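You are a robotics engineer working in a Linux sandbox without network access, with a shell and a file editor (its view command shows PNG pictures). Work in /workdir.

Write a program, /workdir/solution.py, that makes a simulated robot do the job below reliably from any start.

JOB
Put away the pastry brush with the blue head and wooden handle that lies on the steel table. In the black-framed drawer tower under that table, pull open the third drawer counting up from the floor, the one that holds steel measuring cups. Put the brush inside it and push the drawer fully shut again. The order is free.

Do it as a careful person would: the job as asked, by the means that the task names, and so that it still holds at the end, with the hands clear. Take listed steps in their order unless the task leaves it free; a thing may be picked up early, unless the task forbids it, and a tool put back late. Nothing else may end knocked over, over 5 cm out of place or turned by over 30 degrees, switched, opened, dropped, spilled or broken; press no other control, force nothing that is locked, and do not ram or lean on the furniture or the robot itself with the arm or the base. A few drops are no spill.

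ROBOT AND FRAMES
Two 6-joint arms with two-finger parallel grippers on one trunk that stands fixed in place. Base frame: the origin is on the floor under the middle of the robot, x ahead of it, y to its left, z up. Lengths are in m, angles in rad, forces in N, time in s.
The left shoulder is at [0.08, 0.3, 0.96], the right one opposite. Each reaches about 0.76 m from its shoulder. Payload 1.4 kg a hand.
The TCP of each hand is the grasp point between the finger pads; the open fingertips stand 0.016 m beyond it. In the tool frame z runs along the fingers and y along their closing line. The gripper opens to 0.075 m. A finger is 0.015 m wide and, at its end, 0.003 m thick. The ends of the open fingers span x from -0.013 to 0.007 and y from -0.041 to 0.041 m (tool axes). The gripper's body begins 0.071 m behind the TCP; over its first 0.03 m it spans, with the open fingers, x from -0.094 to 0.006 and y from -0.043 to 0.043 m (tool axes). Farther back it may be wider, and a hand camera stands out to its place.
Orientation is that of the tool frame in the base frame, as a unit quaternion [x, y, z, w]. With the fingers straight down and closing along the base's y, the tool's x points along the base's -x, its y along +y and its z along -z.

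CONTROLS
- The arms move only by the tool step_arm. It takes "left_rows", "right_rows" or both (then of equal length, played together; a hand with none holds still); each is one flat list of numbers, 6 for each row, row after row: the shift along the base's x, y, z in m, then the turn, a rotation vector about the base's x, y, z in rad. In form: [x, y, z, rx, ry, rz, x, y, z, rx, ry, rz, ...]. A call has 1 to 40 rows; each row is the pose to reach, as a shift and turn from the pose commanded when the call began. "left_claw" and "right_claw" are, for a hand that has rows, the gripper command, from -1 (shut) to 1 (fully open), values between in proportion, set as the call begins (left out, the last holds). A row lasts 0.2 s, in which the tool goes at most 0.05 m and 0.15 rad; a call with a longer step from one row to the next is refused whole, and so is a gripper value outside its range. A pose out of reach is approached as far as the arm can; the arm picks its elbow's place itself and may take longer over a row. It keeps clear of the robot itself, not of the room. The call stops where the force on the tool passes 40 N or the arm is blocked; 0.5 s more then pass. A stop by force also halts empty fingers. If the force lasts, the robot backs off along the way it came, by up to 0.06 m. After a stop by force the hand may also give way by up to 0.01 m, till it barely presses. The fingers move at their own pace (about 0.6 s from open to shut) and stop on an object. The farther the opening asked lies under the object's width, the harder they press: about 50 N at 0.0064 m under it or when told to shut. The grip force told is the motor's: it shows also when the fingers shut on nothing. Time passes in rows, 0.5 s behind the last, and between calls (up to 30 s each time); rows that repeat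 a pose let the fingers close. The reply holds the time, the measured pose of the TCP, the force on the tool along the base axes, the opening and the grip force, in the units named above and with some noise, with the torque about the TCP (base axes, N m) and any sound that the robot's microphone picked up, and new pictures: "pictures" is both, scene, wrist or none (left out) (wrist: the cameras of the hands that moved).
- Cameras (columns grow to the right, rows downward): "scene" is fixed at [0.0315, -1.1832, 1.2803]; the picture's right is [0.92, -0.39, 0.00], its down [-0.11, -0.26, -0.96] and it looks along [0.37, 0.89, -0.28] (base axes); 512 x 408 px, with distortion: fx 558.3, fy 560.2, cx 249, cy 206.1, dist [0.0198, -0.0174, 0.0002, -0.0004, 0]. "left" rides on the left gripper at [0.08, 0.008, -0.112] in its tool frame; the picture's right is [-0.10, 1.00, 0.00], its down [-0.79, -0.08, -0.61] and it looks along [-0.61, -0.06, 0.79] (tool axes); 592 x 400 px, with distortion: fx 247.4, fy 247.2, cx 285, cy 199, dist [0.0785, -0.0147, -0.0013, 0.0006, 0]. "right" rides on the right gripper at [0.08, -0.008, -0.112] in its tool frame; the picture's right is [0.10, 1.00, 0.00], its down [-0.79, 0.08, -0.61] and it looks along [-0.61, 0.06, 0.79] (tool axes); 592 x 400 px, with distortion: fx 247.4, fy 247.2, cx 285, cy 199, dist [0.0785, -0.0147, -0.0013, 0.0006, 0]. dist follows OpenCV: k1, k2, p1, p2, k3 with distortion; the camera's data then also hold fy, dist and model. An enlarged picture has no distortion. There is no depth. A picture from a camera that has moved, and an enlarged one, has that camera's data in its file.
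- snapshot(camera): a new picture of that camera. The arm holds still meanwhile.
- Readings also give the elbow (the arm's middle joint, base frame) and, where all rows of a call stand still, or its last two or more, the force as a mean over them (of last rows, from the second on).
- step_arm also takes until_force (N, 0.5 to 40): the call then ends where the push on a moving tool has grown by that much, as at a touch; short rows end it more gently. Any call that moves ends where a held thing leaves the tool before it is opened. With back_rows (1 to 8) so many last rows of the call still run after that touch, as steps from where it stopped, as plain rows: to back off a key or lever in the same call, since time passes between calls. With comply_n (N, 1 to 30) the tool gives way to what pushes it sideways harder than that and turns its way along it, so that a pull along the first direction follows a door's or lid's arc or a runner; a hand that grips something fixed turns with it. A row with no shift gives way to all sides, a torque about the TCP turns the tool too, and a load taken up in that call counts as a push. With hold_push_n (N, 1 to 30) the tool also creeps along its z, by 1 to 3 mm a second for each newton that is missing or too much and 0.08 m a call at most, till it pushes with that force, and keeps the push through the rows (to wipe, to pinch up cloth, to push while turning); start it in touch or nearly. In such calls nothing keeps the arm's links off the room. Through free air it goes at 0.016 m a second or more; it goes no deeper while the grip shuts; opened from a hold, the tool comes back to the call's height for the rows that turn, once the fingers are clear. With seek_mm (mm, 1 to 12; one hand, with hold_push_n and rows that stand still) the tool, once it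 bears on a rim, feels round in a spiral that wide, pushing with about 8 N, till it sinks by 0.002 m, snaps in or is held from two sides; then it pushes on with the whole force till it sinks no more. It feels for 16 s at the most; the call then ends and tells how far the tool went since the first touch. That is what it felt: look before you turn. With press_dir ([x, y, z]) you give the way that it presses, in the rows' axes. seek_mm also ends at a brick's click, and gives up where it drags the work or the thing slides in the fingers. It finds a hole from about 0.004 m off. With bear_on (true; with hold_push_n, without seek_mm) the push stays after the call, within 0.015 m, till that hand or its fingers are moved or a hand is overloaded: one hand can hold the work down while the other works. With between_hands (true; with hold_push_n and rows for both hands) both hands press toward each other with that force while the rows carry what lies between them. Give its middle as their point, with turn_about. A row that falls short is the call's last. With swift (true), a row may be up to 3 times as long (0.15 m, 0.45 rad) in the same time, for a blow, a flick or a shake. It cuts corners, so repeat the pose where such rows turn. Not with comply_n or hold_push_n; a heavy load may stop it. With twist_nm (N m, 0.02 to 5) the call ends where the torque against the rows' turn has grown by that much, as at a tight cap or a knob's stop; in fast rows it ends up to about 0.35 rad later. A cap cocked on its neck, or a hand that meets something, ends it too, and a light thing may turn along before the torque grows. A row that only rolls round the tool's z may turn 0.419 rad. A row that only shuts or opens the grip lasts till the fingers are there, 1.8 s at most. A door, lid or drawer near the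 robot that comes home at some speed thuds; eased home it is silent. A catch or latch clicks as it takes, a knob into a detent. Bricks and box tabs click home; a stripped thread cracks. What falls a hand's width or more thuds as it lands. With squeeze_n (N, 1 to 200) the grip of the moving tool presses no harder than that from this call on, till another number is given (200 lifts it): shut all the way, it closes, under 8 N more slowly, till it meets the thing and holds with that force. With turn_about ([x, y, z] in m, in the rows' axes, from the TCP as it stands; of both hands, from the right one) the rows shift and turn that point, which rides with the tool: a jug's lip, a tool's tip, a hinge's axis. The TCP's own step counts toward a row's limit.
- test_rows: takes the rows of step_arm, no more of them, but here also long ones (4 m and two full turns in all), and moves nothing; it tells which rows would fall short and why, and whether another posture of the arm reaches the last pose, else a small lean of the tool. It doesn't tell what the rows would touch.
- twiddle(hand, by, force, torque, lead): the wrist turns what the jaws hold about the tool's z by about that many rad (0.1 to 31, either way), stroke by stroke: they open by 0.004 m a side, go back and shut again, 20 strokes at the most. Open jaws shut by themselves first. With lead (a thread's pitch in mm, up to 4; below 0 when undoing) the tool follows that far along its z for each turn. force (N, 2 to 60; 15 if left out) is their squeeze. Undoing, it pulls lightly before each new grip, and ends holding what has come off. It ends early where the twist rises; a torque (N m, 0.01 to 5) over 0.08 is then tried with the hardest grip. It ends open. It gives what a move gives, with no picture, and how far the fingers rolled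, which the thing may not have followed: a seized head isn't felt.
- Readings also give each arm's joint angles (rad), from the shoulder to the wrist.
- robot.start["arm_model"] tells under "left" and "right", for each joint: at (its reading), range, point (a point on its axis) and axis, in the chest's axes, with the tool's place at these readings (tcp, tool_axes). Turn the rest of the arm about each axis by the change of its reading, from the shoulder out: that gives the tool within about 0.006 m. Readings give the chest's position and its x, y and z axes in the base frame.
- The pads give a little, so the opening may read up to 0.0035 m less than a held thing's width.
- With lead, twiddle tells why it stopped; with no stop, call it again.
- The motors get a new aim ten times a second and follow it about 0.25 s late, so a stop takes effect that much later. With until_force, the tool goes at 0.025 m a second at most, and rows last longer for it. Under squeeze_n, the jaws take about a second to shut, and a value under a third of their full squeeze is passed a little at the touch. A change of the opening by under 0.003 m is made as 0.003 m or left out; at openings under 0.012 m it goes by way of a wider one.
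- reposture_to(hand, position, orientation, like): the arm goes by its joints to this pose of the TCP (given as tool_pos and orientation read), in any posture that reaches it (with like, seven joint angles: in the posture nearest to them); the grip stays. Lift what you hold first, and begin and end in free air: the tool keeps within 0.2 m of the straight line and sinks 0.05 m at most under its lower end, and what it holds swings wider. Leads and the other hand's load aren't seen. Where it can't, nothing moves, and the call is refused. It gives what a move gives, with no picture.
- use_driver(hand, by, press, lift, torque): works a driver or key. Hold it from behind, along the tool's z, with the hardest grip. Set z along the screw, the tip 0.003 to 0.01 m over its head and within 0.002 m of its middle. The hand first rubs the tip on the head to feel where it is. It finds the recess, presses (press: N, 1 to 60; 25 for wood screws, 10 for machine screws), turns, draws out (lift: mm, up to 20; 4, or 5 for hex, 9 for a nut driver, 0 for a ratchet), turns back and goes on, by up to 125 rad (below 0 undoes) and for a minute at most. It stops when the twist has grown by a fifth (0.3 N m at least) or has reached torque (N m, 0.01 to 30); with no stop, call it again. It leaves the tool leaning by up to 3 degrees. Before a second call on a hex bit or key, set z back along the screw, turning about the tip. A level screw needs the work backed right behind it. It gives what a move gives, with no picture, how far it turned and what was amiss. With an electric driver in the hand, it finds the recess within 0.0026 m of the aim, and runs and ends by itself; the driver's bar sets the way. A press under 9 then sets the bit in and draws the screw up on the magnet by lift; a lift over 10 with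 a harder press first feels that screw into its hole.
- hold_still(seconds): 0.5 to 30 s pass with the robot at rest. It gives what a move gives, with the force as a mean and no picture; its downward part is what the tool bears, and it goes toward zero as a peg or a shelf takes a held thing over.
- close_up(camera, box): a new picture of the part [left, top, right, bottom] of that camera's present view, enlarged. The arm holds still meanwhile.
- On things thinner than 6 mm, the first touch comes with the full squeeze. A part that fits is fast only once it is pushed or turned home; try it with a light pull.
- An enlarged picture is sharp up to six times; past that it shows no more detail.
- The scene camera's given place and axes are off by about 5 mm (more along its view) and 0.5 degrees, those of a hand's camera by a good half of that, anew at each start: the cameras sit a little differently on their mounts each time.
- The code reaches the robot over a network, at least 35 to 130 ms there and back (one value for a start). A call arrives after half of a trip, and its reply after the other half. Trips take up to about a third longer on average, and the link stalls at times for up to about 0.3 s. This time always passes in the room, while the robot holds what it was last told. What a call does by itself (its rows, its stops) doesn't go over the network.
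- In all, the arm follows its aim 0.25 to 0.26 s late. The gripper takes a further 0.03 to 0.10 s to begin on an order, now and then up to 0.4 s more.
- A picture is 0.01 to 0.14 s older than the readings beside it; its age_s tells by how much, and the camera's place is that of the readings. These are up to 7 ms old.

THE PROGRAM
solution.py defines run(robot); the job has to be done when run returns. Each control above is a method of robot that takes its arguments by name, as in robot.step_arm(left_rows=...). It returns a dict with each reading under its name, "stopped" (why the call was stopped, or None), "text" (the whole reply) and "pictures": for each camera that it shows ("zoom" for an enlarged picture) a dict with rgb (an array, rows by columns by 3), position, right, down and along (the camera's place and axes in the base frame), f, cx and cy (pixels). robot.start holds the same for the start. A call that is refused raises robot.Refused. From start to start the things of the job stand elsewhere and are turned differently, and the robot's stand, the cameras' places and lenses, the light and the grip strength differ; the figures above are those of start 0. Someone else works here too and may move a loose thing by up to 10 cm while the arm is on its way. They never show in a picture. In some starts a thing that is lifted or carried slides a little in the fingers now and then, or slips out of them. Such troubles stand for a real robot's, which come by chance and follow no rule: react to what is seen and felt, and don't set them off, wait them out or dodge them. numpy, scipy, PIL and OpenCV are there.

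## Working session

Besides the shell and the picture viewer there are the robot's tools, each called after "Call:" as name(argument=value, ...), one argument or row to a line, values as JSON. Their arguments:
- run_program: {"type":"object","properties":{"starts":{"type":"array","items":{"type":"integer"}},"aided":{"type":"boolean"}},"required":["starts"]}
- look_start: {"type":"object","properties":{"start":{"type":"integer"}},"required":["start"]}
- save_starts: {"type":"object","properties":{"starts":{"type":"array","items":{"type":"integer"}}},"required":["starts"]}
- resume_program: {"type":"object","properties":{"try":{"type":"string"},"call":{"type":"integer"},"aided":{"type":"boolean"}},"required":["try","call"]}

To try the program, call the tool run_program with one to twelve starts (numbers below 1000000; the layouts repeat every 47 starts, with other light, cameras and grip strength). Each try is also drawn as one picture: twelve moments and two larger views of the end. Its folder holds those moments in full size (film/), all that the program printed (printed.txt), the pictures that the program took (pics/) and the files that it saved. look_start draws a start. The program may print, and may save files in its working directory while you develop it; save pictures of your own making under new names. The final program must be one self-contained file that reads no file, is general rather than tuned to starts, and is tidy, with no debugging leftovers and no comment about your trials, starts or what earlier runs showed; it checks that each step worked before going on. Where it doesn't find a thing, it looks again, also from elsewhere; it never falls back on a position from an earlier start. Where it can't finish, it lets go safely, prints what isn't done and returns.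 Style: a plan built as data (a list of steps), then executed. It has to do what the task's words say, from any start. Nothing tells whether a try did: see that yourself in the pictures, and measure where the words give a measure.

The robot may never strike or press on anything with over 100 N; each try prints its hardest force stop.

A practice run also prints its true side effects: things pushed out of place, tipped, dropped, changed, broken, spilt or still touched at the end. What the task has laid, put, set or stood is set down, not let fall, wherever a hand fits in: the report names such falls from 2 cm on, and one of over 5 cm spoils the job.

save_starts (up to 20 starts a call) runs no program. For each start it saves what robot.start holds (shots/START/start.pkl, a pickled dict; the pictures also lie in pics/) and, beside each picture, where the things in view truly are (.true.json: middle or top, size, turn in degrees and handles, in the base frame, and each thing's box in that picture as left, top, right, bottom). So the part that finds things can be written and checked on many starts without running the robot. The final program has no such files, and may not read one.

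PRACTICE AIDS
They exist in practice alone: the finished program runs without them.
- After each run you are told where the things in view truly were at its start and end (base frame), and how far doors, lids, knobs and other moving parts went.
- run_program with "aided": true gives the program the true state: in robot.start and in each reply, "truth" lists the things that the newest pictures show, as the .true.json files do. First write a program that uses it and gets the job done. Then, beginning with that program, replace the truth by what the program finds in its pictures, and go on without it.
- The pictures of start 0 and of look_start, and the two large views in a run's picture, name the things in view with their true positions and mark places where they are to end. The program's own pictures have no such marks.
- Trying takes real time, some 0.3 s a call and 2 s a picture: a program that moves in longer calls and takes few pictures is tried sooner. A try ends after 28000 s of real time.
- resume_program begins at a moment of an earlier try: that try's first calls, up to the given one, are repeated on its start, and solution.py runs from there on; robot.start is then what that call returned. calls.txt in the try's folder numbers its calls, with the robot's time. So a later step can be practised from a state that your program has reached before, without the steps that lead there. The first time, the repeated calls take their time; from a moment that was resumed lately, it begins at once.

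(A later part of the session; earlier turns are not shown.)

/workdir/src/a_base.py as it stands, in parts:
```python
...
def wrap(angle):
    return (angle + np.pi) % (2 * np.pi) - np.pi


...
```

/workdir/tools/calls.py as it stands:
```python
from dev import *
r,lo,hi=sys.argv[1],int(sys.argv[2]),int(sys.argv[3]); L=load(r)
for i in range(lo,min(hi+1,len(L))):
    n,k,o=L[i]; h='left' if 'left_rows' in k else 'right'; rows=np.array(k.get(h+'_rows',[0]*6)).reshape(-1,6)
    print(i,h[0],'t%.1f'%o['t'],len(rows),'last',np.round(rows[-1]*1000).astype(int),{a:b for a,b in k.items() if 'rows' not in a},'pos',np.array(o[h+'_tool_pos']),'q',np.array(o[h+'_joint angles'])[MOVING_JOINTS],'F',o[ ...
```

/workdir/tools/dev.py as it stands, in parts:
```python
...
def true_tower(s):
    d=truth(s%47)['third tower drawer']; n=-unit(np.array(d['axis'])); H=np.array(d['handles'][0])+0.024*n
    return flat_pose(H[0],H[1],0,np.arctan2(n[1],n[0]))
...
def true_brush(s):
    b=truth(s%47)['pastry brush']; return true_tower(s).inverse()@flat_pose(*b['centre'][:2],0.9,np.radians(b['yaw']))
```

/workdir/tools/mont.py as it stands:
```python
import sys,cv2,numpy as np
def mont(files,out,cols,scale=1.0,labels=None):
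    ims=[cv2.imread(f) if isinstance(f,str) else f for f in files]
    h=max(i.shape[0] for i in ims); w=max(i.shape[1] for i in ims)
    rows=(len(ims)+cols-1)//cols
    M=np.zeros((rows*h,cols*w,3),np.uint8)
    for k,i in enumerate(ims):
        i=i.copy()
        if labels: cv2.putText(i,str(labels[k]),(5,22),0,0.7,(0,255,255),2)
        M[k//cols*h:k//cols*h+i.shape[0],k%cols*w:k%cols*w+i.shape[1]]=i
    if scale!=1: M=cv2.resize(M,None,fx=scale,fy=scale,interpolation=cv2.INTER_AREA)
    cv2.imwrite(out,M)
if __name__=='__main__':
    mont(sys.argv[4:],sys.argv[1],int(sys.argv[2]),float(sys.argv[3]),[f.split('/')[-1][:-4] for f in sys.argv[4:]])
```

Call:
run_program(
  starts=[47,51,52,72,82,80],
  aided=true,
)

```text
start 47: the program ran to its end; ended at 242 s after 71 calls; force stops 0; side effects: none; picture: runs/013_start47/film.png
truly, at the start (base frame, m): third tower drawer middle [0.8, 0.086, 0.541], slid to 0.0 (shut 0.0, open 0.27); pastry brush middle [0.577, -0.137, 0.906], turned 14.0 degrees; small tray middle [0.681, 0.435, 0.912], turned -93.0 degrees; mug middle [0.741, 0.376, 0.948], turned -90.0 degrees; glass jar middle [0.65, -0.38, 0.58], turned -90.0 degrees
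truly, at the end (base frame, m): third tower drawer middle [0.8, 0.086, 0.541], slid to -0.0 (shut 0.0, open 0.27); small tray middle [0.681, 0.435, 0.912], turned -93.0 degrees; mug middle [0.741, 0.376, 0.948], turned -90.0 degrees; glass jar middle [0.65, -0.38, 0.58], turned -90.0 degrees
truly, parts that move: third tower drawer slides from 0 (shut) to 270 (open) mm: 0 at the start, 0 to 263.9 on the way, -0 at the end; fourth tower drawer slides from 0 (shut) to 270 (open) mm: 0 at the start, 0 to 0 on the way, 0 at the end; top tower drawer slides from 0 (shut) to 270 (open) mm: 0 at the start, 0 to 0 on the way, 0 at the end; second tower drawer slides from 0 (shut) to 270 (open) mm: 0 at the start, 0 to 0 on the way, 0 at the end
.3861 -0.174  -0.2264]
  sight right 1 212 0.89 0.0 [ 0.9979 -7.8585 -5.7012 -1.8444  1.8869  0.0193]
  sight right 1 160 0.92 0.0 [ 1.7667 -0.1424 -0.8468 -1.3432  0.3416 -0.2464]
== pull the third drawer open 12
stroke left [-0.024  0.     0.59 ] 0 0.0 [30. 70.] 0.033
  sight left 1 131 0.91 0.0001 [-3.3876 11.0244  0.9588 -0.3102 -0.063  -0.2201]
 at [  3.244    0.477   -3.3717  -7.9634  10.7538 -12.1326] [-9.219   3.1449  8.1   ]
 gripped 0.0099 [ 1.5369  1.4786 -1.4573 -0.5768  6.9577 -7.8666] [-5.3053  0.8683  5.5   ]
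 pulled 0.2675513913388255 0.0096 [ 2.5035 -0.585  -6.3   ]
== find room beside the measuring cups 22
  sight left 1 53 0.91 0.2555 [ 6.971   1.8783 -1.4122  0.0711 -0.1917 -0.113 ]
cups [ 0.124 -0.078  0.039  0.104  0.054  0.039]
{'left': [10, 10, 13, 11, 10, 10, 10, 9, 5, 6, 6, 6, 6, 7, 8, 9], 'right': [11, 11, 12, 13, 11, 11, 11, 8, 7, 6, 6, 5, 6, 8, 10, 11]}
== pick up the brush 25
brush [-0.0508 -0.2205  0.9019] 14.447535008971851 ('true', array([-0.0433, -0.2183,  0.906 ]), 14, 0)
 pinch right station -0.075 pitch/skew/tilt [60.  0.  0.]
  close 66 1.0 0.40874005762810744 [ 1.2118  1.9352 -2.0906  0.0377 -0.4955  0.1954]
  touch [-0.5672  0.381  -0.1786 -0.0761  0.0273 -0.0075] [ 0.7026 -0.4964  4.5   ] elbow 1.6309561680913676
  closed 0.0163 0.017036363636363634
== lay the brush in the drawer 44
  grip 11 11 [-1.2774  1.6067  0.1775  0.1101 -0.2348 -0.1031] 0.0163 ('true', array([-0.0453, -0.2193,  0.958 ]), 15, 1)
place 0.0133 [ 0.139  -0.0143  0.5245] [1.2752 4.2365 1.1565] [-0.1785 -0.0098  1.    ]
  sight right 1 46 0.94 0.2555 [ 2.6906 -1.8605 -1.9299 -0.5736  0.3558  0.4888]
  grip 12 12 [-2.342   1.493   0.675   0.1878 -0.4474 -0.0691] 0.0163 ('true', array([-0.1335, -0.014 ,  0.65  ]), 2, 7)
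  down [-1.334  -1.2668 -0.4176 -0.1822  0.3614 -0.0105] [-3.975  -3.9255  4.5   ] 0.0163
    ('true', array([-0.1085, -0.0109,  0.533 ]), 1, 6)
== see that the brush lies inside 59
  sight left 1 51 0.89 0.2537 [ 9.0697  1.8837 -1.1455  0.1534  0.1284  0.2575]
  inside 0.518 [ 0.1604 -0.0153  0.5075] 1.2811871334413807 ('true', array([-0.1085, -0.0109,  0.524 ]), 1, 0)
== push the drawer shut 63
stroke left [0.    0.115 0.59 ] 0 0.0 [20. 70.] 0.035
 home 0.004313347739697361 [ 1.3037 -0.6931 -1.4   ] stopped in row 11 (left hand): the force on the tool changed by as muc
  sight left 1 145 0.82 0.0017 [-3.5666 -0.8091  0.1091 -0.0447  0.3368  0.5166]
== take the hands away 71
The brush is in the third drawer, and the drawer is shut.

start 51: the program ran to its end; ended at 267 s after 89 calls; force stops 0; side effects: none; picture: runs/013_start51/film.png
truly, at the start (base frame, m): third tower drawer middle [0.85, 0.036, 0.541], slid to 0.0 (shut 0.0, open 0.27); pastry brush middle [0.696, -0.192, 0.906], turned -46.0 degrees; small tray middle [0.804, 0.385, 0.912], turned -93.0 degrees
truly, at the end (base frame, m): third tower drawer middle [0.85, 0.036, 0.541], slid to -0.0 (shut 0.0, open 0.27); small tray middle [0.804, 0.385, 0.912], turned -93.0 degrees
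truly, parts that move: third tower drawer slides from 0 (shut) to 270 (open) mm: 0 at the start, 0 to 263.1 on the way, -0 at the end; top tower drawer slides from 0 (shut) to 270 (open) mm: 0 at the start, 0 to 0 on the way, 0 at the end; fourth tower drawer slides from 0 (shut) to 270 (open) mm: 0 at the start, 0 to 0 on the way, 0 at the end; second tower drawer slides from 0 (shut) to 270 (open) mm: 0 at the start, 0 to 0 on the way, 0 at the end
77  -1.3165 -0.259 ]
cups [ 0.124 -0.076  0.039  0.104  0.054  0.039]
{'left': [6, 10, 11, 11, 11, 11, 9, 9, 6, 7, 6, 6, 6, 7, 8, 9], 'right': [9, 12, 13, 11, 10, 11, 11, 9, 6, 7, 6, 5, 5, 8, 6, 8]}
== pick up the brush 26
brush [ 0.0231 -0.2351  0.9039] -45.73884452371161 ('true', array([ 0.0078, -0.2305,  0.906 ]), -46, 0)
 rake? left merit -inf station -0.078 pull 0.090 gap -0.031 across 0.36 swerve/pitch/roll [-30.  25. -90.]
 rake? right merit 0.85 station -0.078 pull 0.072 gap 0.023 across 0.94 swerve/pitch/roll [10. 40. 30.]
 shift merit 0.8973847807948779
 pinch right station -0.08 pitch/skew/tilt [38. 18.  0.]
  close 57 0.98 0.0 [ 2.7618  0.9945  1.9465 -0.1954  0.1622 -0.4686]
  touch [-1.2585  0.8274 -4.6157 -0.0961  0.9196  0.1461] [-6.7157 -2.4575  0.9   ] elbow 0.6629454271886295
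  closed 0.0165 0.017109090909090907
  shift to [-0.0501 -0.215   0.8944] -29.999999999999996 0.04269428041978537
brush [-0.0494 -0.2076  0.8969] -28.637511802648557 ('true', array([-0.0601, -0.2111,  0.906 ]), -28, 0)
 pinch right station -0.075 pitch/skew/tilt [55.  0.  0.]
  close 66 1.0 0.39619304495929125 [ 3.4744  1.3735 -0.8356 -0.228  -0.2234  0.2606]
  touch [ 0.7146  2.2829 -0.0657  0.0794  0.1001  0.2141] [-11.7365  -5.7257  -0.3   ] elbow 1.0226048276812743
  closed 0.0165 0.017036363636363634
== lay the brush in the drawer 60
  grip 11 11 [-0.8358 -0.6689 -0.3848  0.0663 -0.4994  0.038 ] 0.0165 ('true', array([-0.0761, -0.218 ,  0.957 ]), -29, 1)
place 0.0132 [ 0.1407 -0.012   0.5281] [3.6499 6.5804 0.0314] [-0.0876 -0.0058  1.    ]
  sight right 1 39 0.8 0.2581 [ 7.9052 -5.9477 -3.2758  0.0776 -0.5552  0.2049]
  grip 11 11 [-2.8711 -0.8862 -0.0823 -0.0069 -0.636   0.0578] 0.0165 ('true', array([-0.1376, -0.0235,  0.652 ]), 3, 9)
  down [-1.4972 -0.9749 -0.8647 -0.1416  0.0909  0.0217] [-5.2211 -2.659   3.7   ] 0.0165
    ('true', array([-0.1305, -0.0126,  0.538 ]), 3, 8)
== see that the brush lies inside 77
  sight left 1 77 0.92 0.2637 [ 5.8462  1.1137 -3.9575 -0.1125 -1.424  -0.0377]
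  inside 0.518 [ 0.156  -0.013   0.5108] 2.56774563909628 ('true', array([0.1346, 0.0543, 0.656 ]), 4, 0)
== push the drawer shut 81
stroke left [0.    0.115 0.59 ] 1 0.0 [20. 50.] 0.035
 home -0.005986007368652801 [-1.9933  0.8164  0.6   ] stopped in row 13 (left hand): the force on the tool changed by as muc
  sight left 1 72 0.97 0.001 [-8.3836  7.1943 -1.5141  0.7437 -1.2829  1.1754]
== take the hands away 89
The brush is in the third drawer, and the drawer is shut.

start 52: the program ran to its end; ended at 193 s after 61 calls; force stops 0; side effects: chest brush is still touched; picture: runs/013_start52/film.png
truly, at the start (base frame, m): third tower drawer middle [0.8, 0.036, 0.541], slid to 0.0 (shut 0.0, open 0.27); pastry brush middle [0.693, -0.152, 0.906], turned -180.0 degrees; small tray middle [0.72, 0.385, 0.912], turned -93.0 degrees; mug middle [0.78, 0.326, 0.948], turned -90.0 degrees; glass jar middle [0.65, -0.43, 0.58], turned -90.0 degrees
truly, at the end (base frame, m): third tower drawer middle [0.535, 0.036, 0.541], slid to 0.2649 (shut 0.0, open 0.27); pastry brush middle [0.101, -0.145, 0.984], turned -179.0 degrees; inside of the third tower drawer top [0.539, 0.036, 0.518], turned -90.0 degrees; small tray middle [0.72, 0.385, 0.912], turned -93.0 degrees; mug middle [0.78, 0.326, 0.948], turned -90.0 degrees; measuring cup middle [0.505, 0.096, 0.544], turned 8.0 degrees
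truly, parts that move: third tower drawer slides from 0 (shut) to 270 (open) mm: 0 at the start, 0 to 264.9 on the way, 264.9 at the end; top tower drawer slides from 0 (shut) to 270 (open) mm: 0 at the start, 0 to 0 on the way, 0 at the end; fourth tower drawer slides from 0 (shut) to 270 (open) mm: 0 at the start, 0 to 0 on the way, 0 at the end; second tower drawer slides from 0 (shut) to 270 (open) mm: 0 at the start, 0 to 0 on the way, 0 at the end
0.106 0.052 0.039]
{'left': [11, 13, 13, 14, 11, 13, 12, 12, 12, 13, 14, 12, 11, 13, 13, 13], 'right': [11, 13, 14, 14, 11, 12, 13, 11, 11, 13, 13, 12, 11, 13, 13, 14]}
== pick up the brush 34
brush [ 0.0779 -0.1815  0.8887] -179.8813705981315 ('true', array([ 0.0555, -0.1887,  0.906 ]), -181, 0)
 pinch right station 0.078 pitch/skew/tilt [50.  0.  0.]
  close 60 0.91 0.3748009826569336 [ 4.5848 -1.9075  1.7619  0.1303  0.392  -0.1683]
  touch [ 1.9521 -0.0058 -2.3132  0.0295  0.0137  0.2026] [-1.1147 -1.2874  3.8   ] elbow 0.6899336999535743
  closed 0.0354 0.036
== lay the brush in the drawer 51
  grip 48 50 [ 3.2609 -3.5405  1.7009 -0.1494 -1.4218 -1.6571] 0.0354 ('true', array([0.1353, 0.0584, 0.656 ]), 3, 0)
place 0.0133 [ 0.1605 -0.0295  0.5264] [-156.3414   -5.0669   -0.487 ] [-0.1255 -0.0483  1.    ]
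  sight right 2 59 0.67 0.263 [11.6165 43.0736  9.6719 -3.6304 -0.7103 -4.2365]
  grip 47 50 [-1.3796 -1.66   -0.764  -0.1578  0.4211 -0.0163] 0.0354 ('true', array([-0.5364, -0.1749,  0.984 ]), -180, 79)
place 0.0132 [ 0.1564 -0.0398  0.5264] [-177.6266   -5.0769   -0.4831] [-0.1793  0.      1.    ]
Could not lay the brush in the drawer: row 2 steps farther than a row can; nothing moved.
== see that the brush lies inside 55
Could not see that the brush lies inside: the brush is not to be seen in the drawer.
== pick up the brush 55
Could not pick up the brush: row 2 steps farther than a row can; nothing moved.
== see that the brush lies inside 55
Could not see that the brush lies inside: the brush is not to be seen in the drawer.
== pick up the brush 55
Could not pick up the brush: row 2 steps farther than a row can; nothing moved.
== see that the brush lies inside 55
Could not see that the brush lies inside: the brush is not to be seen in the drawer.
== pick up the brush 55
Could not pick up the brush: row 2 steps farther than a row can; nothing moved.
== see that the brush lies inside 55
Could not see that the brush lies inside: the brush is not to be seen in the drawer.
== put the brush back on the table 55
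Could not put the brush back on the table: row 2 steps farther than a row can; nothing moved.
== push the drawer shut 55
stroke left [0.    0.115 0.59 ] 1 0.0 [20. 65.] 0.035
Could not push the drawer shut: row 2 steps farther than a row can; nothing moved.
== take the hands away 55
Could not take the hands away: row 2 steps farther than a row can; nothing moved.
Not done: see that the brush lies inside; push the drawer shut; take the hands away

start 72: the program ran to its end; ended at 1406 s after 541 calls; force stops 0; side effects: none; picture: runs/013_start72/film.png
truly, at the start (base frame, m): third tower drawer middle [0.91, -0.364, 0.541], slid to 0.0 (shut 0.0, open 0.27); pastry brush middle [0.711, -0.511, 0.906], turned -79.0 degrees; inside of the third tower drawer top [0.912, -0.366, 0.518], turned -135.0 degrees; glass jar middle [0.474, -0.587, 0.58], turned -135.0 degrees
truly, at the end (base frame, m): third tower drawer middle [0.9, -0.354, 0.541], slid to 0.0141 (shut 0.0, open 0.27); pastry brush middle [0.711, -0.511, 0.906], turned -79.0 degrees; glass jar middle [0.474, -0.587, 0.58], turned -135.0 degrees
truly, parts that move: third tower drawer slides from 0 (shut) to 270 (open) mm: 0 at the start, 0 to 270 on the way, 14.1 at the end; fourth tower drawer slides from 0 (shut) to 270 (open) mm: 0 at the start, 0 to 0 on the way, 0 at the end; top tower drawer slides from 0 (shut) to 270 (open) mm: 0 at the start, 0 to 0 on the way, 0 at the end; second tower drawer slides from 0 (shut) to 270 (open) mm: 0 at the start, 0 to 0 on the way, 0 at the end
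t -inf station -0.078 pull 0.090 gap -0.030 across 0.01 swerve/pitch/roll [-30.  25. -90.]
 rake? right merit 0.76 station -0.078 pull 0.034 gap 0.022 across 1.00 swerve/pitch/roll [ 20.  46. -75.]
 shift merit 0.37489092261494417
brush [ 0.1392 -0.2379  0.9008] -33.529586541629584 ('true', array([ 0.1385, -0.2466,  0.906 ]), -34, 0)
 rake? left merit -inf station -0.078 pull 0.090 gap -0.030 across 0.01 swerve/pitch/roll [-30.  25. -90.]
 rake? right merit 0.76 station -0.078 pull 0.034 gap 0.021 across 1.00 swerve/pitch/roll [ 20.  46. -75.]
 shift merit 0.3701805764947983
brush [ 0.1396 -0.2373  0.9006] -33.223743699570406 ('true', array([ 0.1385, -0.2466,  0.906 ]), -34, 0)
 rake? left merit -inf station -0.078 pull 0.090 gap -0.030 across 0.01 swerve/pitch/roll [-30.  25. -90.]
 rake? right merit 0.76 station -0.078 pull 0.035 gap 0.021 across 1.00 swerve/pitch/roll [ 20.  46. -75.]
 shift merit 0.3515560027887515
brush [ 0.1397 -0.2373  0.9002] -33.42245475849329 ('true', array([ 0.1385, -0.2466,  0.906 ]), -34, 0)
 rake? left merit -inf station -0.078 pull 0.090 gap -0.030 across 0.01 swerve/pitch/roll [-30.  25. -90.]
 rake? right merit 0.76 station -0.078 pull 0.035 gap 0.020 across 1.00 swerve/pitch/roll [ 20.  46. -75.]
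 shift merit 0.3446335427393464
brush [ 0.1453 -0.2417  0.8975] -34.29972073117626 ('true', array([ 0.1385, -0.2466,  0.906 ]), -34, 0)
 rake? left merit -inf station -0.078 pull 0.090 gap -0.030 across 0.00 swerve/pitch/roll [-30.  25. -90.]
 rake? right merit 0.74 station -0.078 pull 0.034 gap 0.029 across 0.97 swerve/pitch/roll [ 10.  46. -90.]
 shift merit 0.2775309504474618
Could not pick up the brush: the fingers got no good hold of the brush.
== put the brush back on the table 529
== push the drawer shut 529
stroke right [-0.024 -0.05   0.59 ] 0 31.5 [35. 15.] 0.012
  sight right 1 177 0.85 0.2727 [ 0.311   3.2357 -3.5527 -0.2108 -0.2913 -0.0948]
 at [ 0.5738  0.3834  0.0559  5.8302  2.157  -3.938 ] [-0.8577 -1.2667  3.2   ]
 gripped 0.0112 [ 0.1661 -0.33    0.0749 17.1588 14.7747 -6.4787] [-0.9268 -1.054   3.3   ]
 home 0.01749584809625302 [ 3.9871  3.7898 -4.6   ] stopped in row 6 (right hand): the force on the tool changed by as muc
  sight right 1 155 0.92 0.0162 [-2.0851  1.0469 -0.2062 -0.1274 -0.1251 -0.2693]
Could not push the drawer shut: the drawer still stands out by 0.016 m.
== take the hands away 541
Not done: pick up the brush; lay the brush in the drawer; see that the brush lies inside; push the drawer shut

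start 82: the program ran to its end; ended at 282 s after 96 calls; force stops 0; side effects: none; picture: runs/013_start82/film.png
truly, at the start (base frame, m): third tower drawer middle [0.9, 0.086, 0.541], slid to 0.0 (shut 0.0, open 0.27); pastry brush middle [0.8, -0.128, 0.906], turned -131.0 degrees
truly, at the end (base frame, m): third tower drawer middle [0.9, 0.086, 0.541], slid to -0.0 (shut 0.0, open 0.27); pastry brush middle [0.8, -0.128, 0.906], turned -131.0 degrees
truly, parts that move: third tower drawer slides from 0 (shut) to 270 (open) mm: 0 at the start, 0 to 268.8 on the way, -0 at the end; top tower drawer slides from 0 (shut) to 270 (open) mm: 0 at the start, 0 to 0 on the way, 0 at the end; fourth tower drawer slides from 0 (shut) to 270 (open) mm: 0 at the start, 0 to 0 on the way, 0 at the end; second tower drawer slides from 0 (shut) to 270 (open) mm: 0 at the start, 0 to 0 on the way, 0 at the end
.2618 [ 3.8073  1.1919 -4.062  -0.0426 -0.267   0.0018]
  sight left 1 82 0.89 0.2669 [ 0.1726 -2.4326 -3.7245  0.0196 -0.3881 -0.2716]
  sight right 1 79 0.91 0.2686 [ 2.3314  1.918  -4.5125 -0.1905 -0.893   0.1215]
  sight right 1 52 1.0 0.2616 [ 8.1596 -0.8215 -3.2194 -0.0349 -0.036  -0.5219]
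Could not see that the brush lies inside: the brush is not to be seen in the drawer.
== pick up the brush 57
brush [ 0.0818 -0.2164  0.8966] -129.91401358860625 ('true', array([ 0.0787, -0.2124,  0.906 ]), -131, 0)
 rake? left merit -inf station -0.078 pull 0.090 gap -0.033 across 0.97 swerve/pitch/roll [-30.  25. -90.]
 rake? right merit -inf station -0.078 pull 0.090 gap -0.031 across 0.90 swerve/pitch/roll [-30.  25. -90.]
 shift merit -inf
Could not pick up the brush: the brush lies out of reach.
== see that the brush lies inside 60
  sight left 1 82 0.94 0.2674 [ 0.3357 -1.4353 -1.9065  0.0985 -0.542   0.0724]
  sight left 1 59 1.0 0.2619 [ 3.2864  0.8868 -3.2208  0.0164 -0.1962  0.051 ]
  sight right 1 74 0.89 0.2676 [ 2.5864  2.4759 -2.6228 -0.323  -0.6139  0.0398]
  sight right 1 52 1.0 0.2624 [ 6.1256 -0.4795 -1.9148 -0.0926  0.0381 -0.4612]
Could not see that the brush lies inside: the brush is not to be seen in the drawer.
== pick up the brush 72
brush [ 0.0828 -0.2162  0.8972] -129.99337332881484 ('true', array([ 0.0797, -0.212 ,  0.906 ]), -131, 0)
 rake? left merit -inf station -0.078 pull 0.090 gap -0.033 across 0.97 swerve/pitch/roll [-30.  25. -90.]
 rake? right merit -inf station -0.078 pull 0.090 gap -0.031 across 0.90 swerve/pitch/roll [-30.  25. -90.]
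 shift merit -inf
Could not pick up the brush: the brush lies out of reach.
== see that the brush lies inside 75
  sight left 1 58 1.0 0.2609 [ 4.1857  0.592  -2.7671  0.0518 -0.0775  0.1301]
  sight left 1 79 0.89 0.2671 [-1.5538 -1.4578 -2.5044 -0.1597 -0.3431 -0.4179]
  sight right 1 74 0.89 0.2684 [ 1.1118  2.1633 -1.7677 -0.2389 -0.5809  0.1609]
  sight right 1 53 1.0 0.2616 [ 6.3689 -0.6365 -1.2923 -0.0463  0.152  -0.3837]
Could not see that the brush lies inside: the brush is not to be seen in the drawer.
== put the brush back on the table 87
== push the drawer shut 87
stroke left [0.    0.115 0.59 ] 1 0.0 [25. 40.] 0.032
 home -0.0012561453458653123 [-5.4975 -0.5271  3.9   ] stopped in row 10 (left hand): the force on the tool changed by as muc
  sight left 1 77 0.92 0.0016 [-4.5293 -3.6704 -0.1892  0.3781 -0.3907  1.4123]
== take the hands away 96
Not done: see that the brush lies inside

start 80: the program ran to its end; ended at 377 s after 135 calls; force stops 0; side effects: none; picture: runs/013_start80/film.png
truly, at the start (base frame, m): third tower drawer middle [0.8, 0.086, 0.541], slid to 0.0 (shut 0.0, open 0.27); pastry brush middle [0.706, -0.143, 0.906], turned -69.0 degrees; small tray middle [0.713, 0.435, 0.912], turned -93.0 degrees; mug middle [0.773, 0.376, 0.948], turned -90.0 degrees; glass jar middle [0.65, -0.38, 0.58], turned -90.0 degrees
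truly, at the end (base frame, m): third tower drawer middle [0.8, 0.086, 0.541], slid to -0.0 (shut 0.0, open 0.27); small tray middle [0.713, 0.435, 0.912], turned -93.0 degrees; mug middle [0.773, 0.376, 0.948], turned -90.0 degrees; glass jar middle [0.65, -0.38, 0.58], turned -90.0 degrees
truly, parts that move: third tower drawer slides from 0 (shut) to 270 (open) mm: 0 at the start, 0 to 266.6 on the way, -0 at the end; top tower drawer slides from 0 (shut) to 270 (open) mm: 0 at the start, 0 to 0 on the way, 0 at the end; fourth tower drawer slides from 0 (shut) to 270 (open) mm: 0 at the start, 0 to 0 on the way, 0 at the end; second tower drawer slides from 0 (shut) to 270 (open) mm: 0 at the start, 0 to 0 on the way, 0 at the end
46  0.2191  0.0543 -0.1982]
  touch [-2.3593 -0.6466 -1.1295 -0.3545  0.4963 -0.1647] [-8.7092 -2.4679  0.    ] elbow 0.8409147303942486
  raked [-7.9351 -0.1044 -5.7339 -6.4156 30.0268  5.9621] [6.3022 0.5767 0.4   ]
brush [ 0.0432 -0.2276  0.9021] -40.47576998176156 ('true', array([ 0.0423, -0.2307,  0.906 ]), -39, 0)
 rake? left merit 0.58 station -0.078 pull 0.090 gap 0.025 across 0.56 swerve/pitch/roll [ 30.  40. -90.]
 rake? right merit 0.89 station -0.078 pull 0.073 gap 0.031 across 0.95 swerve/pitch/roll [ 10.  43. -45.]
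 shift merit 1.0001388978466281
 pinch right station -0.08 pitch/skew/tilt [44.  9.  0.]
  close 57 1.0 0.2580320761366786 [ 4.7055 -3.4278  1.381  -0.117   0.2871 -0.4418]
  touch [-0.3117  0.3498  0.4258 -0.0734 -0.0046  0.1479] [3.5136 3.6871 5.3   ] elbow 0.7555602349278184
  closed 0.0163 0.017109090909090907
  shift to [-0.0591 -0.2279  0.8965] -40.0 0.042715256469805514
brush [-0.0541 -0.2241  0.8972] -39.297682548177974 ('true', array([-0.0527, -0.2264,  0.906 ]), -39, 0)
 pinch right station -0.075 pitch/skew/tilt [55.  0.  0.]
  close 66 1.0 0.41098637787608666 [ 1.7527  1.4379 -0.748  -0.1758 -0.237   0.2506]
  touch [-0.2134 -1.1274  2.9726 -0.1425  0.3286  0.1333] [-4.3173 -4.6841  0.6   ] elbow 1.129354739252288
  closed 0.0163 0.017036363636363634
== lay the brush in the drawer 106
  grip 11 11 [-0.6535 -3.0389 -0.4707 -0.0148 -0.5807  0.2272] 0.0163 ('true', array([-0.0617, -0.2314,  0.958 ]), -40, 1)
place 0.0129 [ 0.1434 -0.0127  0.5287] [3.8554 6.9756 1.2102] [-0.0859 -0.0096  1.    ]
  sight right 1 46 1.0 0.2596 [ 2.0779 -4.7551 -4.7134 -0.61   -0.2042  0.3418]
  grip 11 11 [ 1.8195 -2.8209 -1.8226 -0.1292 -0.8717  0.2796] 0.0163 ('true', array([-0.1199, -0.0213,  0.645 ]), 3, 10)
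  down [-4.2751 -2.3594 -0.3645 -0.1633  0.0074 -0.0403] [-3.7014 -3.5985  4.2   ] 0.0163
    ('true', array([-0.1009, -0.0063,  0.539 ]), 4, 8)
== see that the brush lies inside 123
  sight left 1 73 0.88 0.2689 [ 2.3049 -2.6056  0.4001  0.3466 -0.5145  0.1569]
  inside 0.518 [ 0.1587 -0.0078  0.5189] 3.6961039256153123 ('true', array([0.1549, 0.0609, 0.656 ]), 4, 0)
== push the drawer shut 127
stroke left [0.    0.115 0.59 ] 0 0.0 [20. 70.] 0.035
 home 0.0073202712851379165 [ 0.7006 -0.7994  0.2   ] stopped in row 11 (left hand): the force on the tool changed by as muc
  sight left 1 148 0.81 0.0015 [ 1.472  -3.6789 -2.2504 -0.1555  0.6476  0.1257]
== take the hands away 135
The brush is in the third drawer, and the drawer is shut.
```

```bash
cd /workdir/tools; sed -n 1,45p ../runs/013_start52/printed.txt | cut -c1-200; python calls.py 013_start52 49 60 | cut -c1-330
```

```text
== find the drawer tower 1
  sight left 1 190 0.95 0.0 [-5.2166 -1.173   1.1629 -0.9301 -1.4049 -0.4678]
  sight left 1 169 0.91 0.0 [-0.7658  7.3922 -0.4494  0.4911 -0.105  -0.3624]
  sight right 2 40 0.17 0.0 [-32.275    8.1799 -10.0155   0.596   -2.3519  -1.7749]
  sight right 2 170 0.9 0.0 [-5.6664  0.1527 16.1345  1.9912 -2.9228  0.2633]
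  sight right 1 156 0.87 0.0001 [-5.2144 -2.8996  4.5954 -0.0251 -1.2747  0.0544]
== pull the third drawer open 14
stroke left [-0.024  0.03   0.59 ] 0 0.0 [30. 70.] 0.033
  sight left 1 134 0.88 0.0001 [-0.954   6.2218 -1.1188 -0.5075 -0.4796 -0.481 ]
 at [ 0.4135 -0.6135 -0.8499 -0.9297  5.6474 -2.6633] [-3.5705  2.2475  4.2   ]
 gripped 0.0096 [ 0.272   0.1347 -0.4466  7.9922  0.5111 -3.9237] [-7.449  3.899  6.1  ]
 pulled 0.2684382323220596 0.0096 [ 3.1851 -1.1423 -5.9   ]
== find room beside the measuring cups 29
  sight left 2 45 0.79 0.2627 [ 8.0116 -2.8397 -2.4128  0.5279 -0.5333  0.6524]
cups []
  sight left 1 80 0.87 0.263 [ 4.4797 -5.5171 -2.6576  0.5455 -0.6921  0.0141]
cups [0.106 0.052 0.039]
{'left': [11, 13, 13, 14, 11, 13, 12, 12, 12, 13, 14, 12, 11, 13, 13, 13], 'right': [11, 13, 14, 14, 11, 12, 13, 11, 11, 13, 13, 12, 11, 13, 13, 14]}
== pick up the brush 34
brush [ 0.0779 -0.1815  0.8887] -179.8813705981315 ('true', array([ 0.0555, -0.1887,  0.906 ]), -181, 0)
 pinch right station 0.078 pitch/skew/tilt [50.  0.  0.]
  close 60 0.91 0.3748009826569336 [ 4.5848 -1.9075  1.7619  0.1303  0.392  -0.1683]
  touch [ 1.9521 -0.0058 -2.3132  0.0295  0.0137  0.2026] [-1.1147 -1.2874  3.8   ] elbow 0.6899336999535743
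  closed 0.0354 0.036
== lay the brush in the drawer 51
  grip 48 50 [ 3.2609 -3.5405  1.7009 -0.1494 -1.4218 -1.6571] 0.0354 ('true', array([0.1353, 0.0584, 0.656 ]), 3, 0)
place 0.0133 [ 0.1605 -0.0295  0.5264] [-156.3414   -5.0669   -0.487 ] [-0.1255 -0.0483  1.    ]
  sight right 2 59 0.67 0.263 [11.6165 43.0736  9.6719 -3.6304 -0.7103 -4.2365]
  grip 47 50 [-1.3796 -1.66   -0.764  -0.1578  0.4211 -0.0163] 0.0354 ('true', array([-0.5364, -0.1749,  0.984 ]), -180, 79)
place 0.0132 [ 0.1564 -0.0398  0.5264] [-177.6266   -5.0769   -0.4831] [-0.1793  0.      1.    ]
Could not lay the brush in the drawer: row 2 steps farther than a row can; nothing moved.
== see that the brush lies inside 55
Could not see that the brush lies inside: the brush is not to be seen in the drawer.
== pick up the brush 55
Could not pick up the brush: row 2 steps farther than a row can; nothing moved.
== see that the brush lies inside 55
Could not see that the brush lies inside: the brush is not to be seen in the drawer.
== pick up the brush 55
Could not pick up the brush: row 2 steps farther than a row can; nothing moved.
== see that the brush lies inside 55
Could not see that the brush lies inside: the brush is not to be seen in the drawer.
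== pick up the brush 55
Could not pick up the brush: row 2 steps farther than a row can; nothing moved.
== see that the brush lies inside 55
Could not see that the brush lies inside: the brush is not to be seen in the drawer.
49 r t159.4 3 last [0 0 0 0 0 0] {'right_claw': -1.0} pos [ 0.637 -0.162  0.907] q [0.264 1.005 0.696 0.843 1.724 0.194] F [-3.7, -1.2, 1.7] w 0.0354 49.9  
50 r t162.8 14 last [-25  -5  82   6 -29  -2] {} pos [ 0.61  -0.168  0.959] q [0.264 0.895 0.681 0.993 1.717 0.199] F [0.8, 0.0, -2.3] w 0.0354 50.0  
51 r t163.7 1 last [0 0 0 0 0 0] {'pictures': 'wrist'} pos [ 0.61  -0.168  0.959] q [0.264 0.895 0.681 0.993 1.717 0.199] F [0.6, 0.7, -1.4] w 0.0354 49.9  
52 r t183.0 40 last [-438  -27  -47  675  491 -271] {} pos [ 0.067 -0.151  1.031] q [ 0.414 -1.349  2.475  1.391  0.942  1.611] F [0.9, -0.3, 2.0] w 0.0354 49.2  
53 r t183.8 32 last [ 258  145 -269 -600 -508  652] {} pos [ 0.064 -0.151  1.029] q [ 0.403 -1.351  2.48   1.407  0.925  1.59 ] F [-0.4, 0.8, 2.6] w 0.0354 48.8  
54 r t184.5 1 last [0 0 0 0 0 0] {'pictures': 'wrist'} pos [ 0.064 -0.151  1.028] q [ 0.403 -1.351  2.48   1.407  0.927  1.59 ] F [0.4, 0.5, 1.6] w 0.0354 48.4  
```

View /workdir/runs/013_start52/film.png

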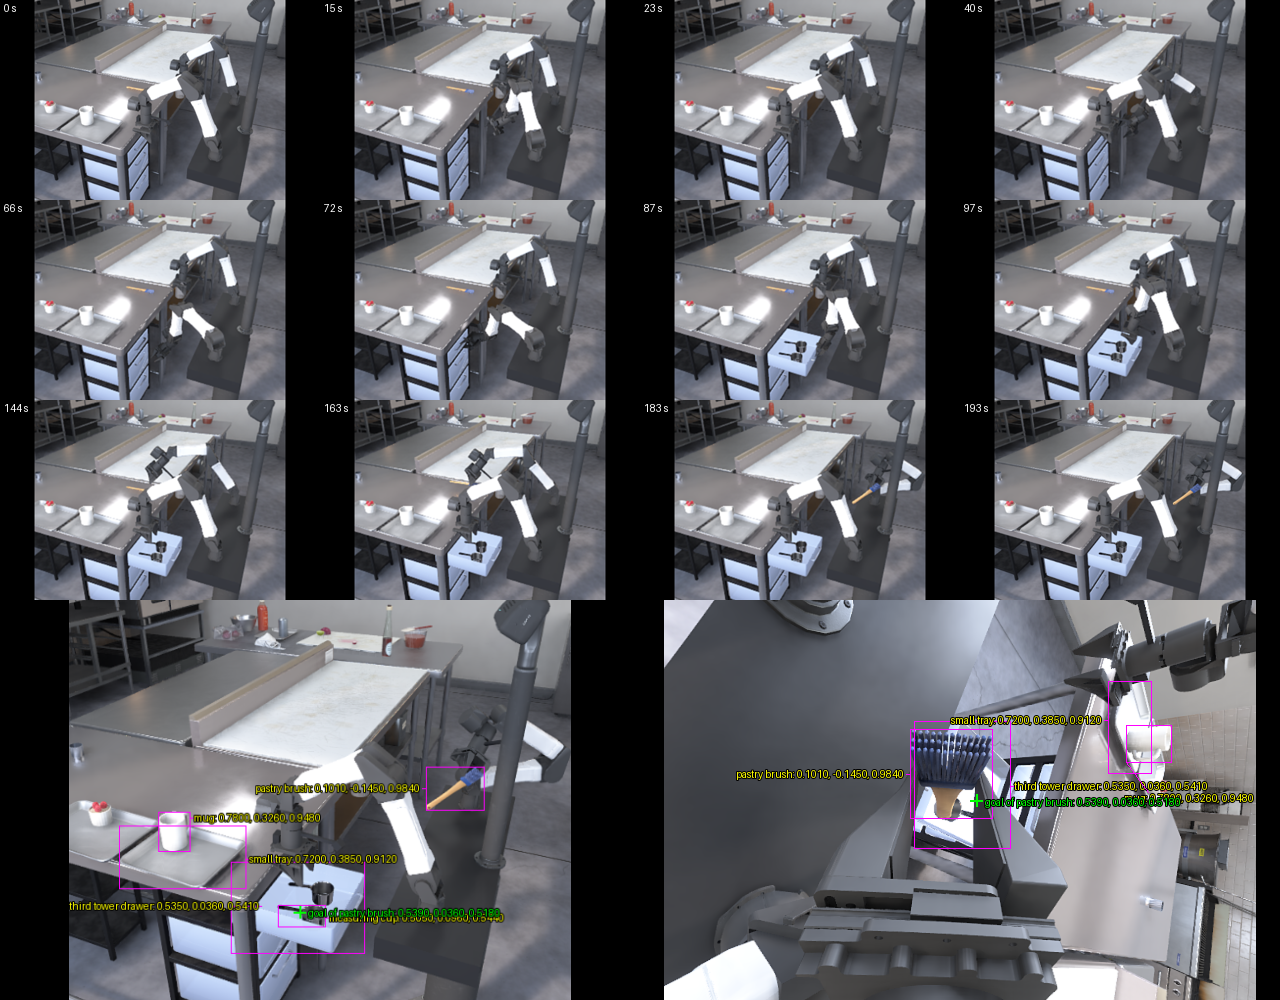

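```bash
cd /workdir/tools; python notes.py 3 1.0 tower 013_start52:29:34 013_start47:22:24 013_start82:22:60; python - <<'E'
from dev import *
D=[]
for s in range(37):
    b=(true_tower(s)@true_brush(s)); d=[np.linalg.norm(b.p-[0.08,y,0.96]) for y in (0.3,-0.3)]; y=(0.3,-0.3)[np.argmin(d)]
    D.append((round(min(d),3),s,round(np.degrees(wrap(b.yaw-np.arctan2(b.p[1]-y,b.p[0]-0.08))))))
print(sorted(D)[::-1])
E
python calls.py 013_start52 20 29 | cut -c1-250; grep -n -A12 'pick up' ../runs/013_start72/printed.txt | head -40 | cut -c1-200
```

```text
[(np.float64(0.743), 35, -144), (np.float64(0.715), 7, 134), (np.float64(0.699), 3, 137), (np.float64(0.668), 34, 113), (np.float64(0.668), 25, -61), (np.float64(0.665), 29, 177), (np.float64(0.648), 33, -83), (np.float64(0.644), 20, 15), (np.float64(0.643), 22, -44), (np.float64(0.642), 30, -109), (np.float64(0.633), 5, 166), (np.float64(0.631), 2, 5), (np.float64(0.63), 27, 99), (np.float64(0.628), 4, -56), (np.float64(0.617), 19, -160), (np.float64(0.616), 28, 33), (np.float64(0.616), 8, 178), (np.float64(0.615), 13, -35), (np.float64(0.612), 12, -160), (np.float64(0.611), 36, 38), (np.float64(0.609), 10, 15), (np.float64(0.606), 16, 153), (np.float64(0.604), 9, -144), (np.float64(0.603), 23, 14), (np.float64(0.594), 31, 50), (np.float64(0.585), 26, -63), (np.float64(0.581), 1, -33), (np.float64(0.576), 32, 94), (np.float64(0.573), 21, 100), (np.float64(0.553), 11, 110), (np.float64(0.552), 14, 26), (np.float64(0.545), 15, 60), (np.float64(0.543), 17, -21), (np.float64(0.541), 24, 8), (np.float64(0.528), 18, 164), (np.float64(0.526), 0, -4), (np.float64(0.514), 6, -115)]
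20 l t73.2 4 last [-6  1 -3 -2  0  9] {} pos [0.577 0.063 0.598] q [ 0.648  1.621  1.216 -0.585  2.128 -1.246] F [-0.5, 1.7, 3.2] w 0.0316 0.0  
21 l t74.8 5 last [  8  -2   9 -14 -13  -1] {} pos [0.578 0.065 0.598] q [ 0.644  1.621  1.22  -0.59   2.126 -1.248] F [-0.2, -0.7, -1.9] w 0.0316 0.1  
22 l t76.2 4 last [ 2 -6  4 -2 -1 -9] {} pos [0.577 0.063 0.597] q [ 0.648  1.62   1.216 -0.578  2.122 -1.25 ] F [-1.6, 1.8, -2.6] w 0.0316 0.0  
23 l t77.6 4 last [  4   3   5  -9 -18  18] {} pos [0.581 0.063 0.602] q [ 0.644  1.618  1.206 -0.579  2.129 -1.246] F [-0.9, 0.5, -0.9] w 0.0316 0.0  
24 l t80.5 12 last [ 13   5 -29  25  37 -15] {} pos [0.6   0.064 0.588] q [ 0.62   1.716  1.028 -0.506  2.108 -1.267] F [-3.6, 2.2, 4.2] w 0.0316 0.0  
25 l t81.9 3 last [0 0 0 0 0 0] {'left_claw': -1.0} pos [0.6   0.063 0.588] q [ 0.62   1.716  1.023 -0.501  2.105 -1.257] F [-7.5, 3.8, 6.1] w 0.0096 49.9  
26 l t87.3 24 last [-277   -1   17   -4  683   29] {} pos [0.334 0.064 0.597] q [ 0.927  1.171  1.887 -0.108  1.873 -0.707] F [3.2, -1.1, -5.9] w 0.0096 49.7  
27 l t88.7 3 last [0 0 0 0 0 0] {'left_claw': -0.1466666666666666} pos [0.324 0.066 0.596] q [ 0.935  1.171  1.888 -0.072  1.857 -0.696] F [1.1, -1.3, -3.4] w 0.0316 0.0  
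28 l t90.7 7 last [-11   2  34  13 -13   4] {} pos [0.31  0.068 0.628] q [ 0.965  1.044  1.984 -0.026  1.862 -0.667] F [0.8, -0.8, -3.3] w 0.0316 0.0  
29 l t92.1 3 last [0 0 0 0 0 0] {'left_claw': 1.0} pos [0.31  0.069 0.629] q [ 0.965  1.04   1.988 -0.026  1.862 -0.667] F [0.6, -0.9, -3.1] w 0.0751 0.0  
22:== pick up the brush 33
23-brush [ 0.1392 -0.2434  0.8984] -34.12878847315521 ('true', array([ 0.1355, -0.2462,  0.906 ]), -35, 0)
24- rake? left merit -inf station -0.078 pull 0.090 gap -0.030 across 0.01 swerve/pitch/roll [-30.  25. -90.]
25- rake? right merit 0.74 station -0.078 pull 0.032 gap 0.019 across 0.97 swerve/pitch/roll [ 10.  46. -75.]
26- shift merit 0.3572142975335429
27-brush [ 0.1369 -0.2362  0.9015] -33.492605249804484 ('true', array([ 0.1355, -0.2462,  0.906 ]), -35, 0)
28- rake? left merit -inf station -0.078 pull 0.090 gap -0.030 across 0.01 swerve/pitch/roll [-30.  25. -90.]
29- rake? right merit 0.77 station -0.078 pull 0.036 gap 0.020 across 1.00 swerve/pitch/roll [ 20.  46. -75.]
30- shift merit 0.3778095277521729
31-brush [ 0.1464 -0.2408  0.8966] -34.18064050440436 ('true', array([ 0.1355, -0.2462,  0.906 ]), -35, 0)
32- rake? left merit -inf station -0.078 pull 0.090 gap -0.030 across 0.00 swerve/pitch/roll [-30.  25. -90.]
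33- rake? right merit 0.74 station -0.078 pull 0.031 gap 0.028 across 1.00 swerve/pitch/roll [ 20.  46. -90.]
34- shift merit 0.2775513407932336
--
79:Could not pick up the brush: the fingers got no good hold of the brush.
80-== see that the brush lies inside 146
81-  sight right 2 72 0.78 0.2756 [  6.3963 -18.5745  -0.7998  -0.2602  -0.1915   0.114 ]
82-  sight right 16 69 0.73 0.2695 [-0.953  -3.6157 -6.162   0.2197 -0.4682  0.2089]
83-  sight left 16 79 0.7 0.2719 [ 2.3281  5.1524  1.2846 -0.1309  0.8252  0.2804]
84-  sight left 1 82 0.8 0.2716 [ 4.326  -2.6854 -1.6156  0.3868  0.2205 -0.2934]
85-Could not see that the brush lies inside: the brush is not to be seen in the drawer.
86:== pick up the brush 157
87-brush [ 0.1409 -0.2433  0.8969] -33.9477144420829 ('true', array([ 0.1373, -0.2465,  0.906 ]), -34, 0)
88- rake? left merit -inf station -0.078 pull 0.090 gap -0.030 across 0.01 swerve/pitch/roll [-30.  25. -90.]
89- rake? right merit 0.74 station -0.078 pull 0.032 gap 0.019 across 0.97 swerve/pitch/roll [ 10.  46. -75.]
90- shift merit 0.3514727053187943
91-brush [ 0.1388 -0.2367  0.9011] -33.67520030947853 ('true', array([ 0.1373, -0.2465,  0.906 ]), -34, 0)
92- rake? left merit -inf station -0.078 pull 0.090 gap -0.030 across 0.01 swerve/pitch/roll [-30.  25. -90.]
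93- rake? right merit 0.76 station -0.078 pull 0.035 gap 0.019 across 1.00 swerve/pitch/roll [ 20.  46. -75.]
94- shift merit 0.37243792371048
95-brush [ 0.1434 -0.2416  0.8986] -34.5732501295961 ('true', array([ 0.1373, -0.2465,  0.906 ]), -34, 0)
96- rake? left merit -inf station -0.078 pull 0.090 gap -0.030 across 0.01 swerve/pitch/roll [-30.  25. -90.]
97- rake? right merit 0.74 station -0.078 pull 0.035 gap 0.029 across 0.98 swerve/pitch/roll [ 10.  46. -90.]
98- shift merit 0.2849060835979874
--
143:Could not pick up the brush: the fingers got no good hold of the brush.
144-== see that the brush lies inside 275
145-  sight right 2 68 0.78 0.2756 [  3.1789 -16.094   -0.3533  -0.3604  -0.0298   0.2634]
146-  sight right 16 70 0.74 0.2714 [-3.2092 -2.7243 -5.1184  0.2477 -0.3851  0.1721]
147-  sight left 16 79 0.7 0.271 [ 2.35    5.7404  1.6736 -0.1869  0.6329  0.4084]
```

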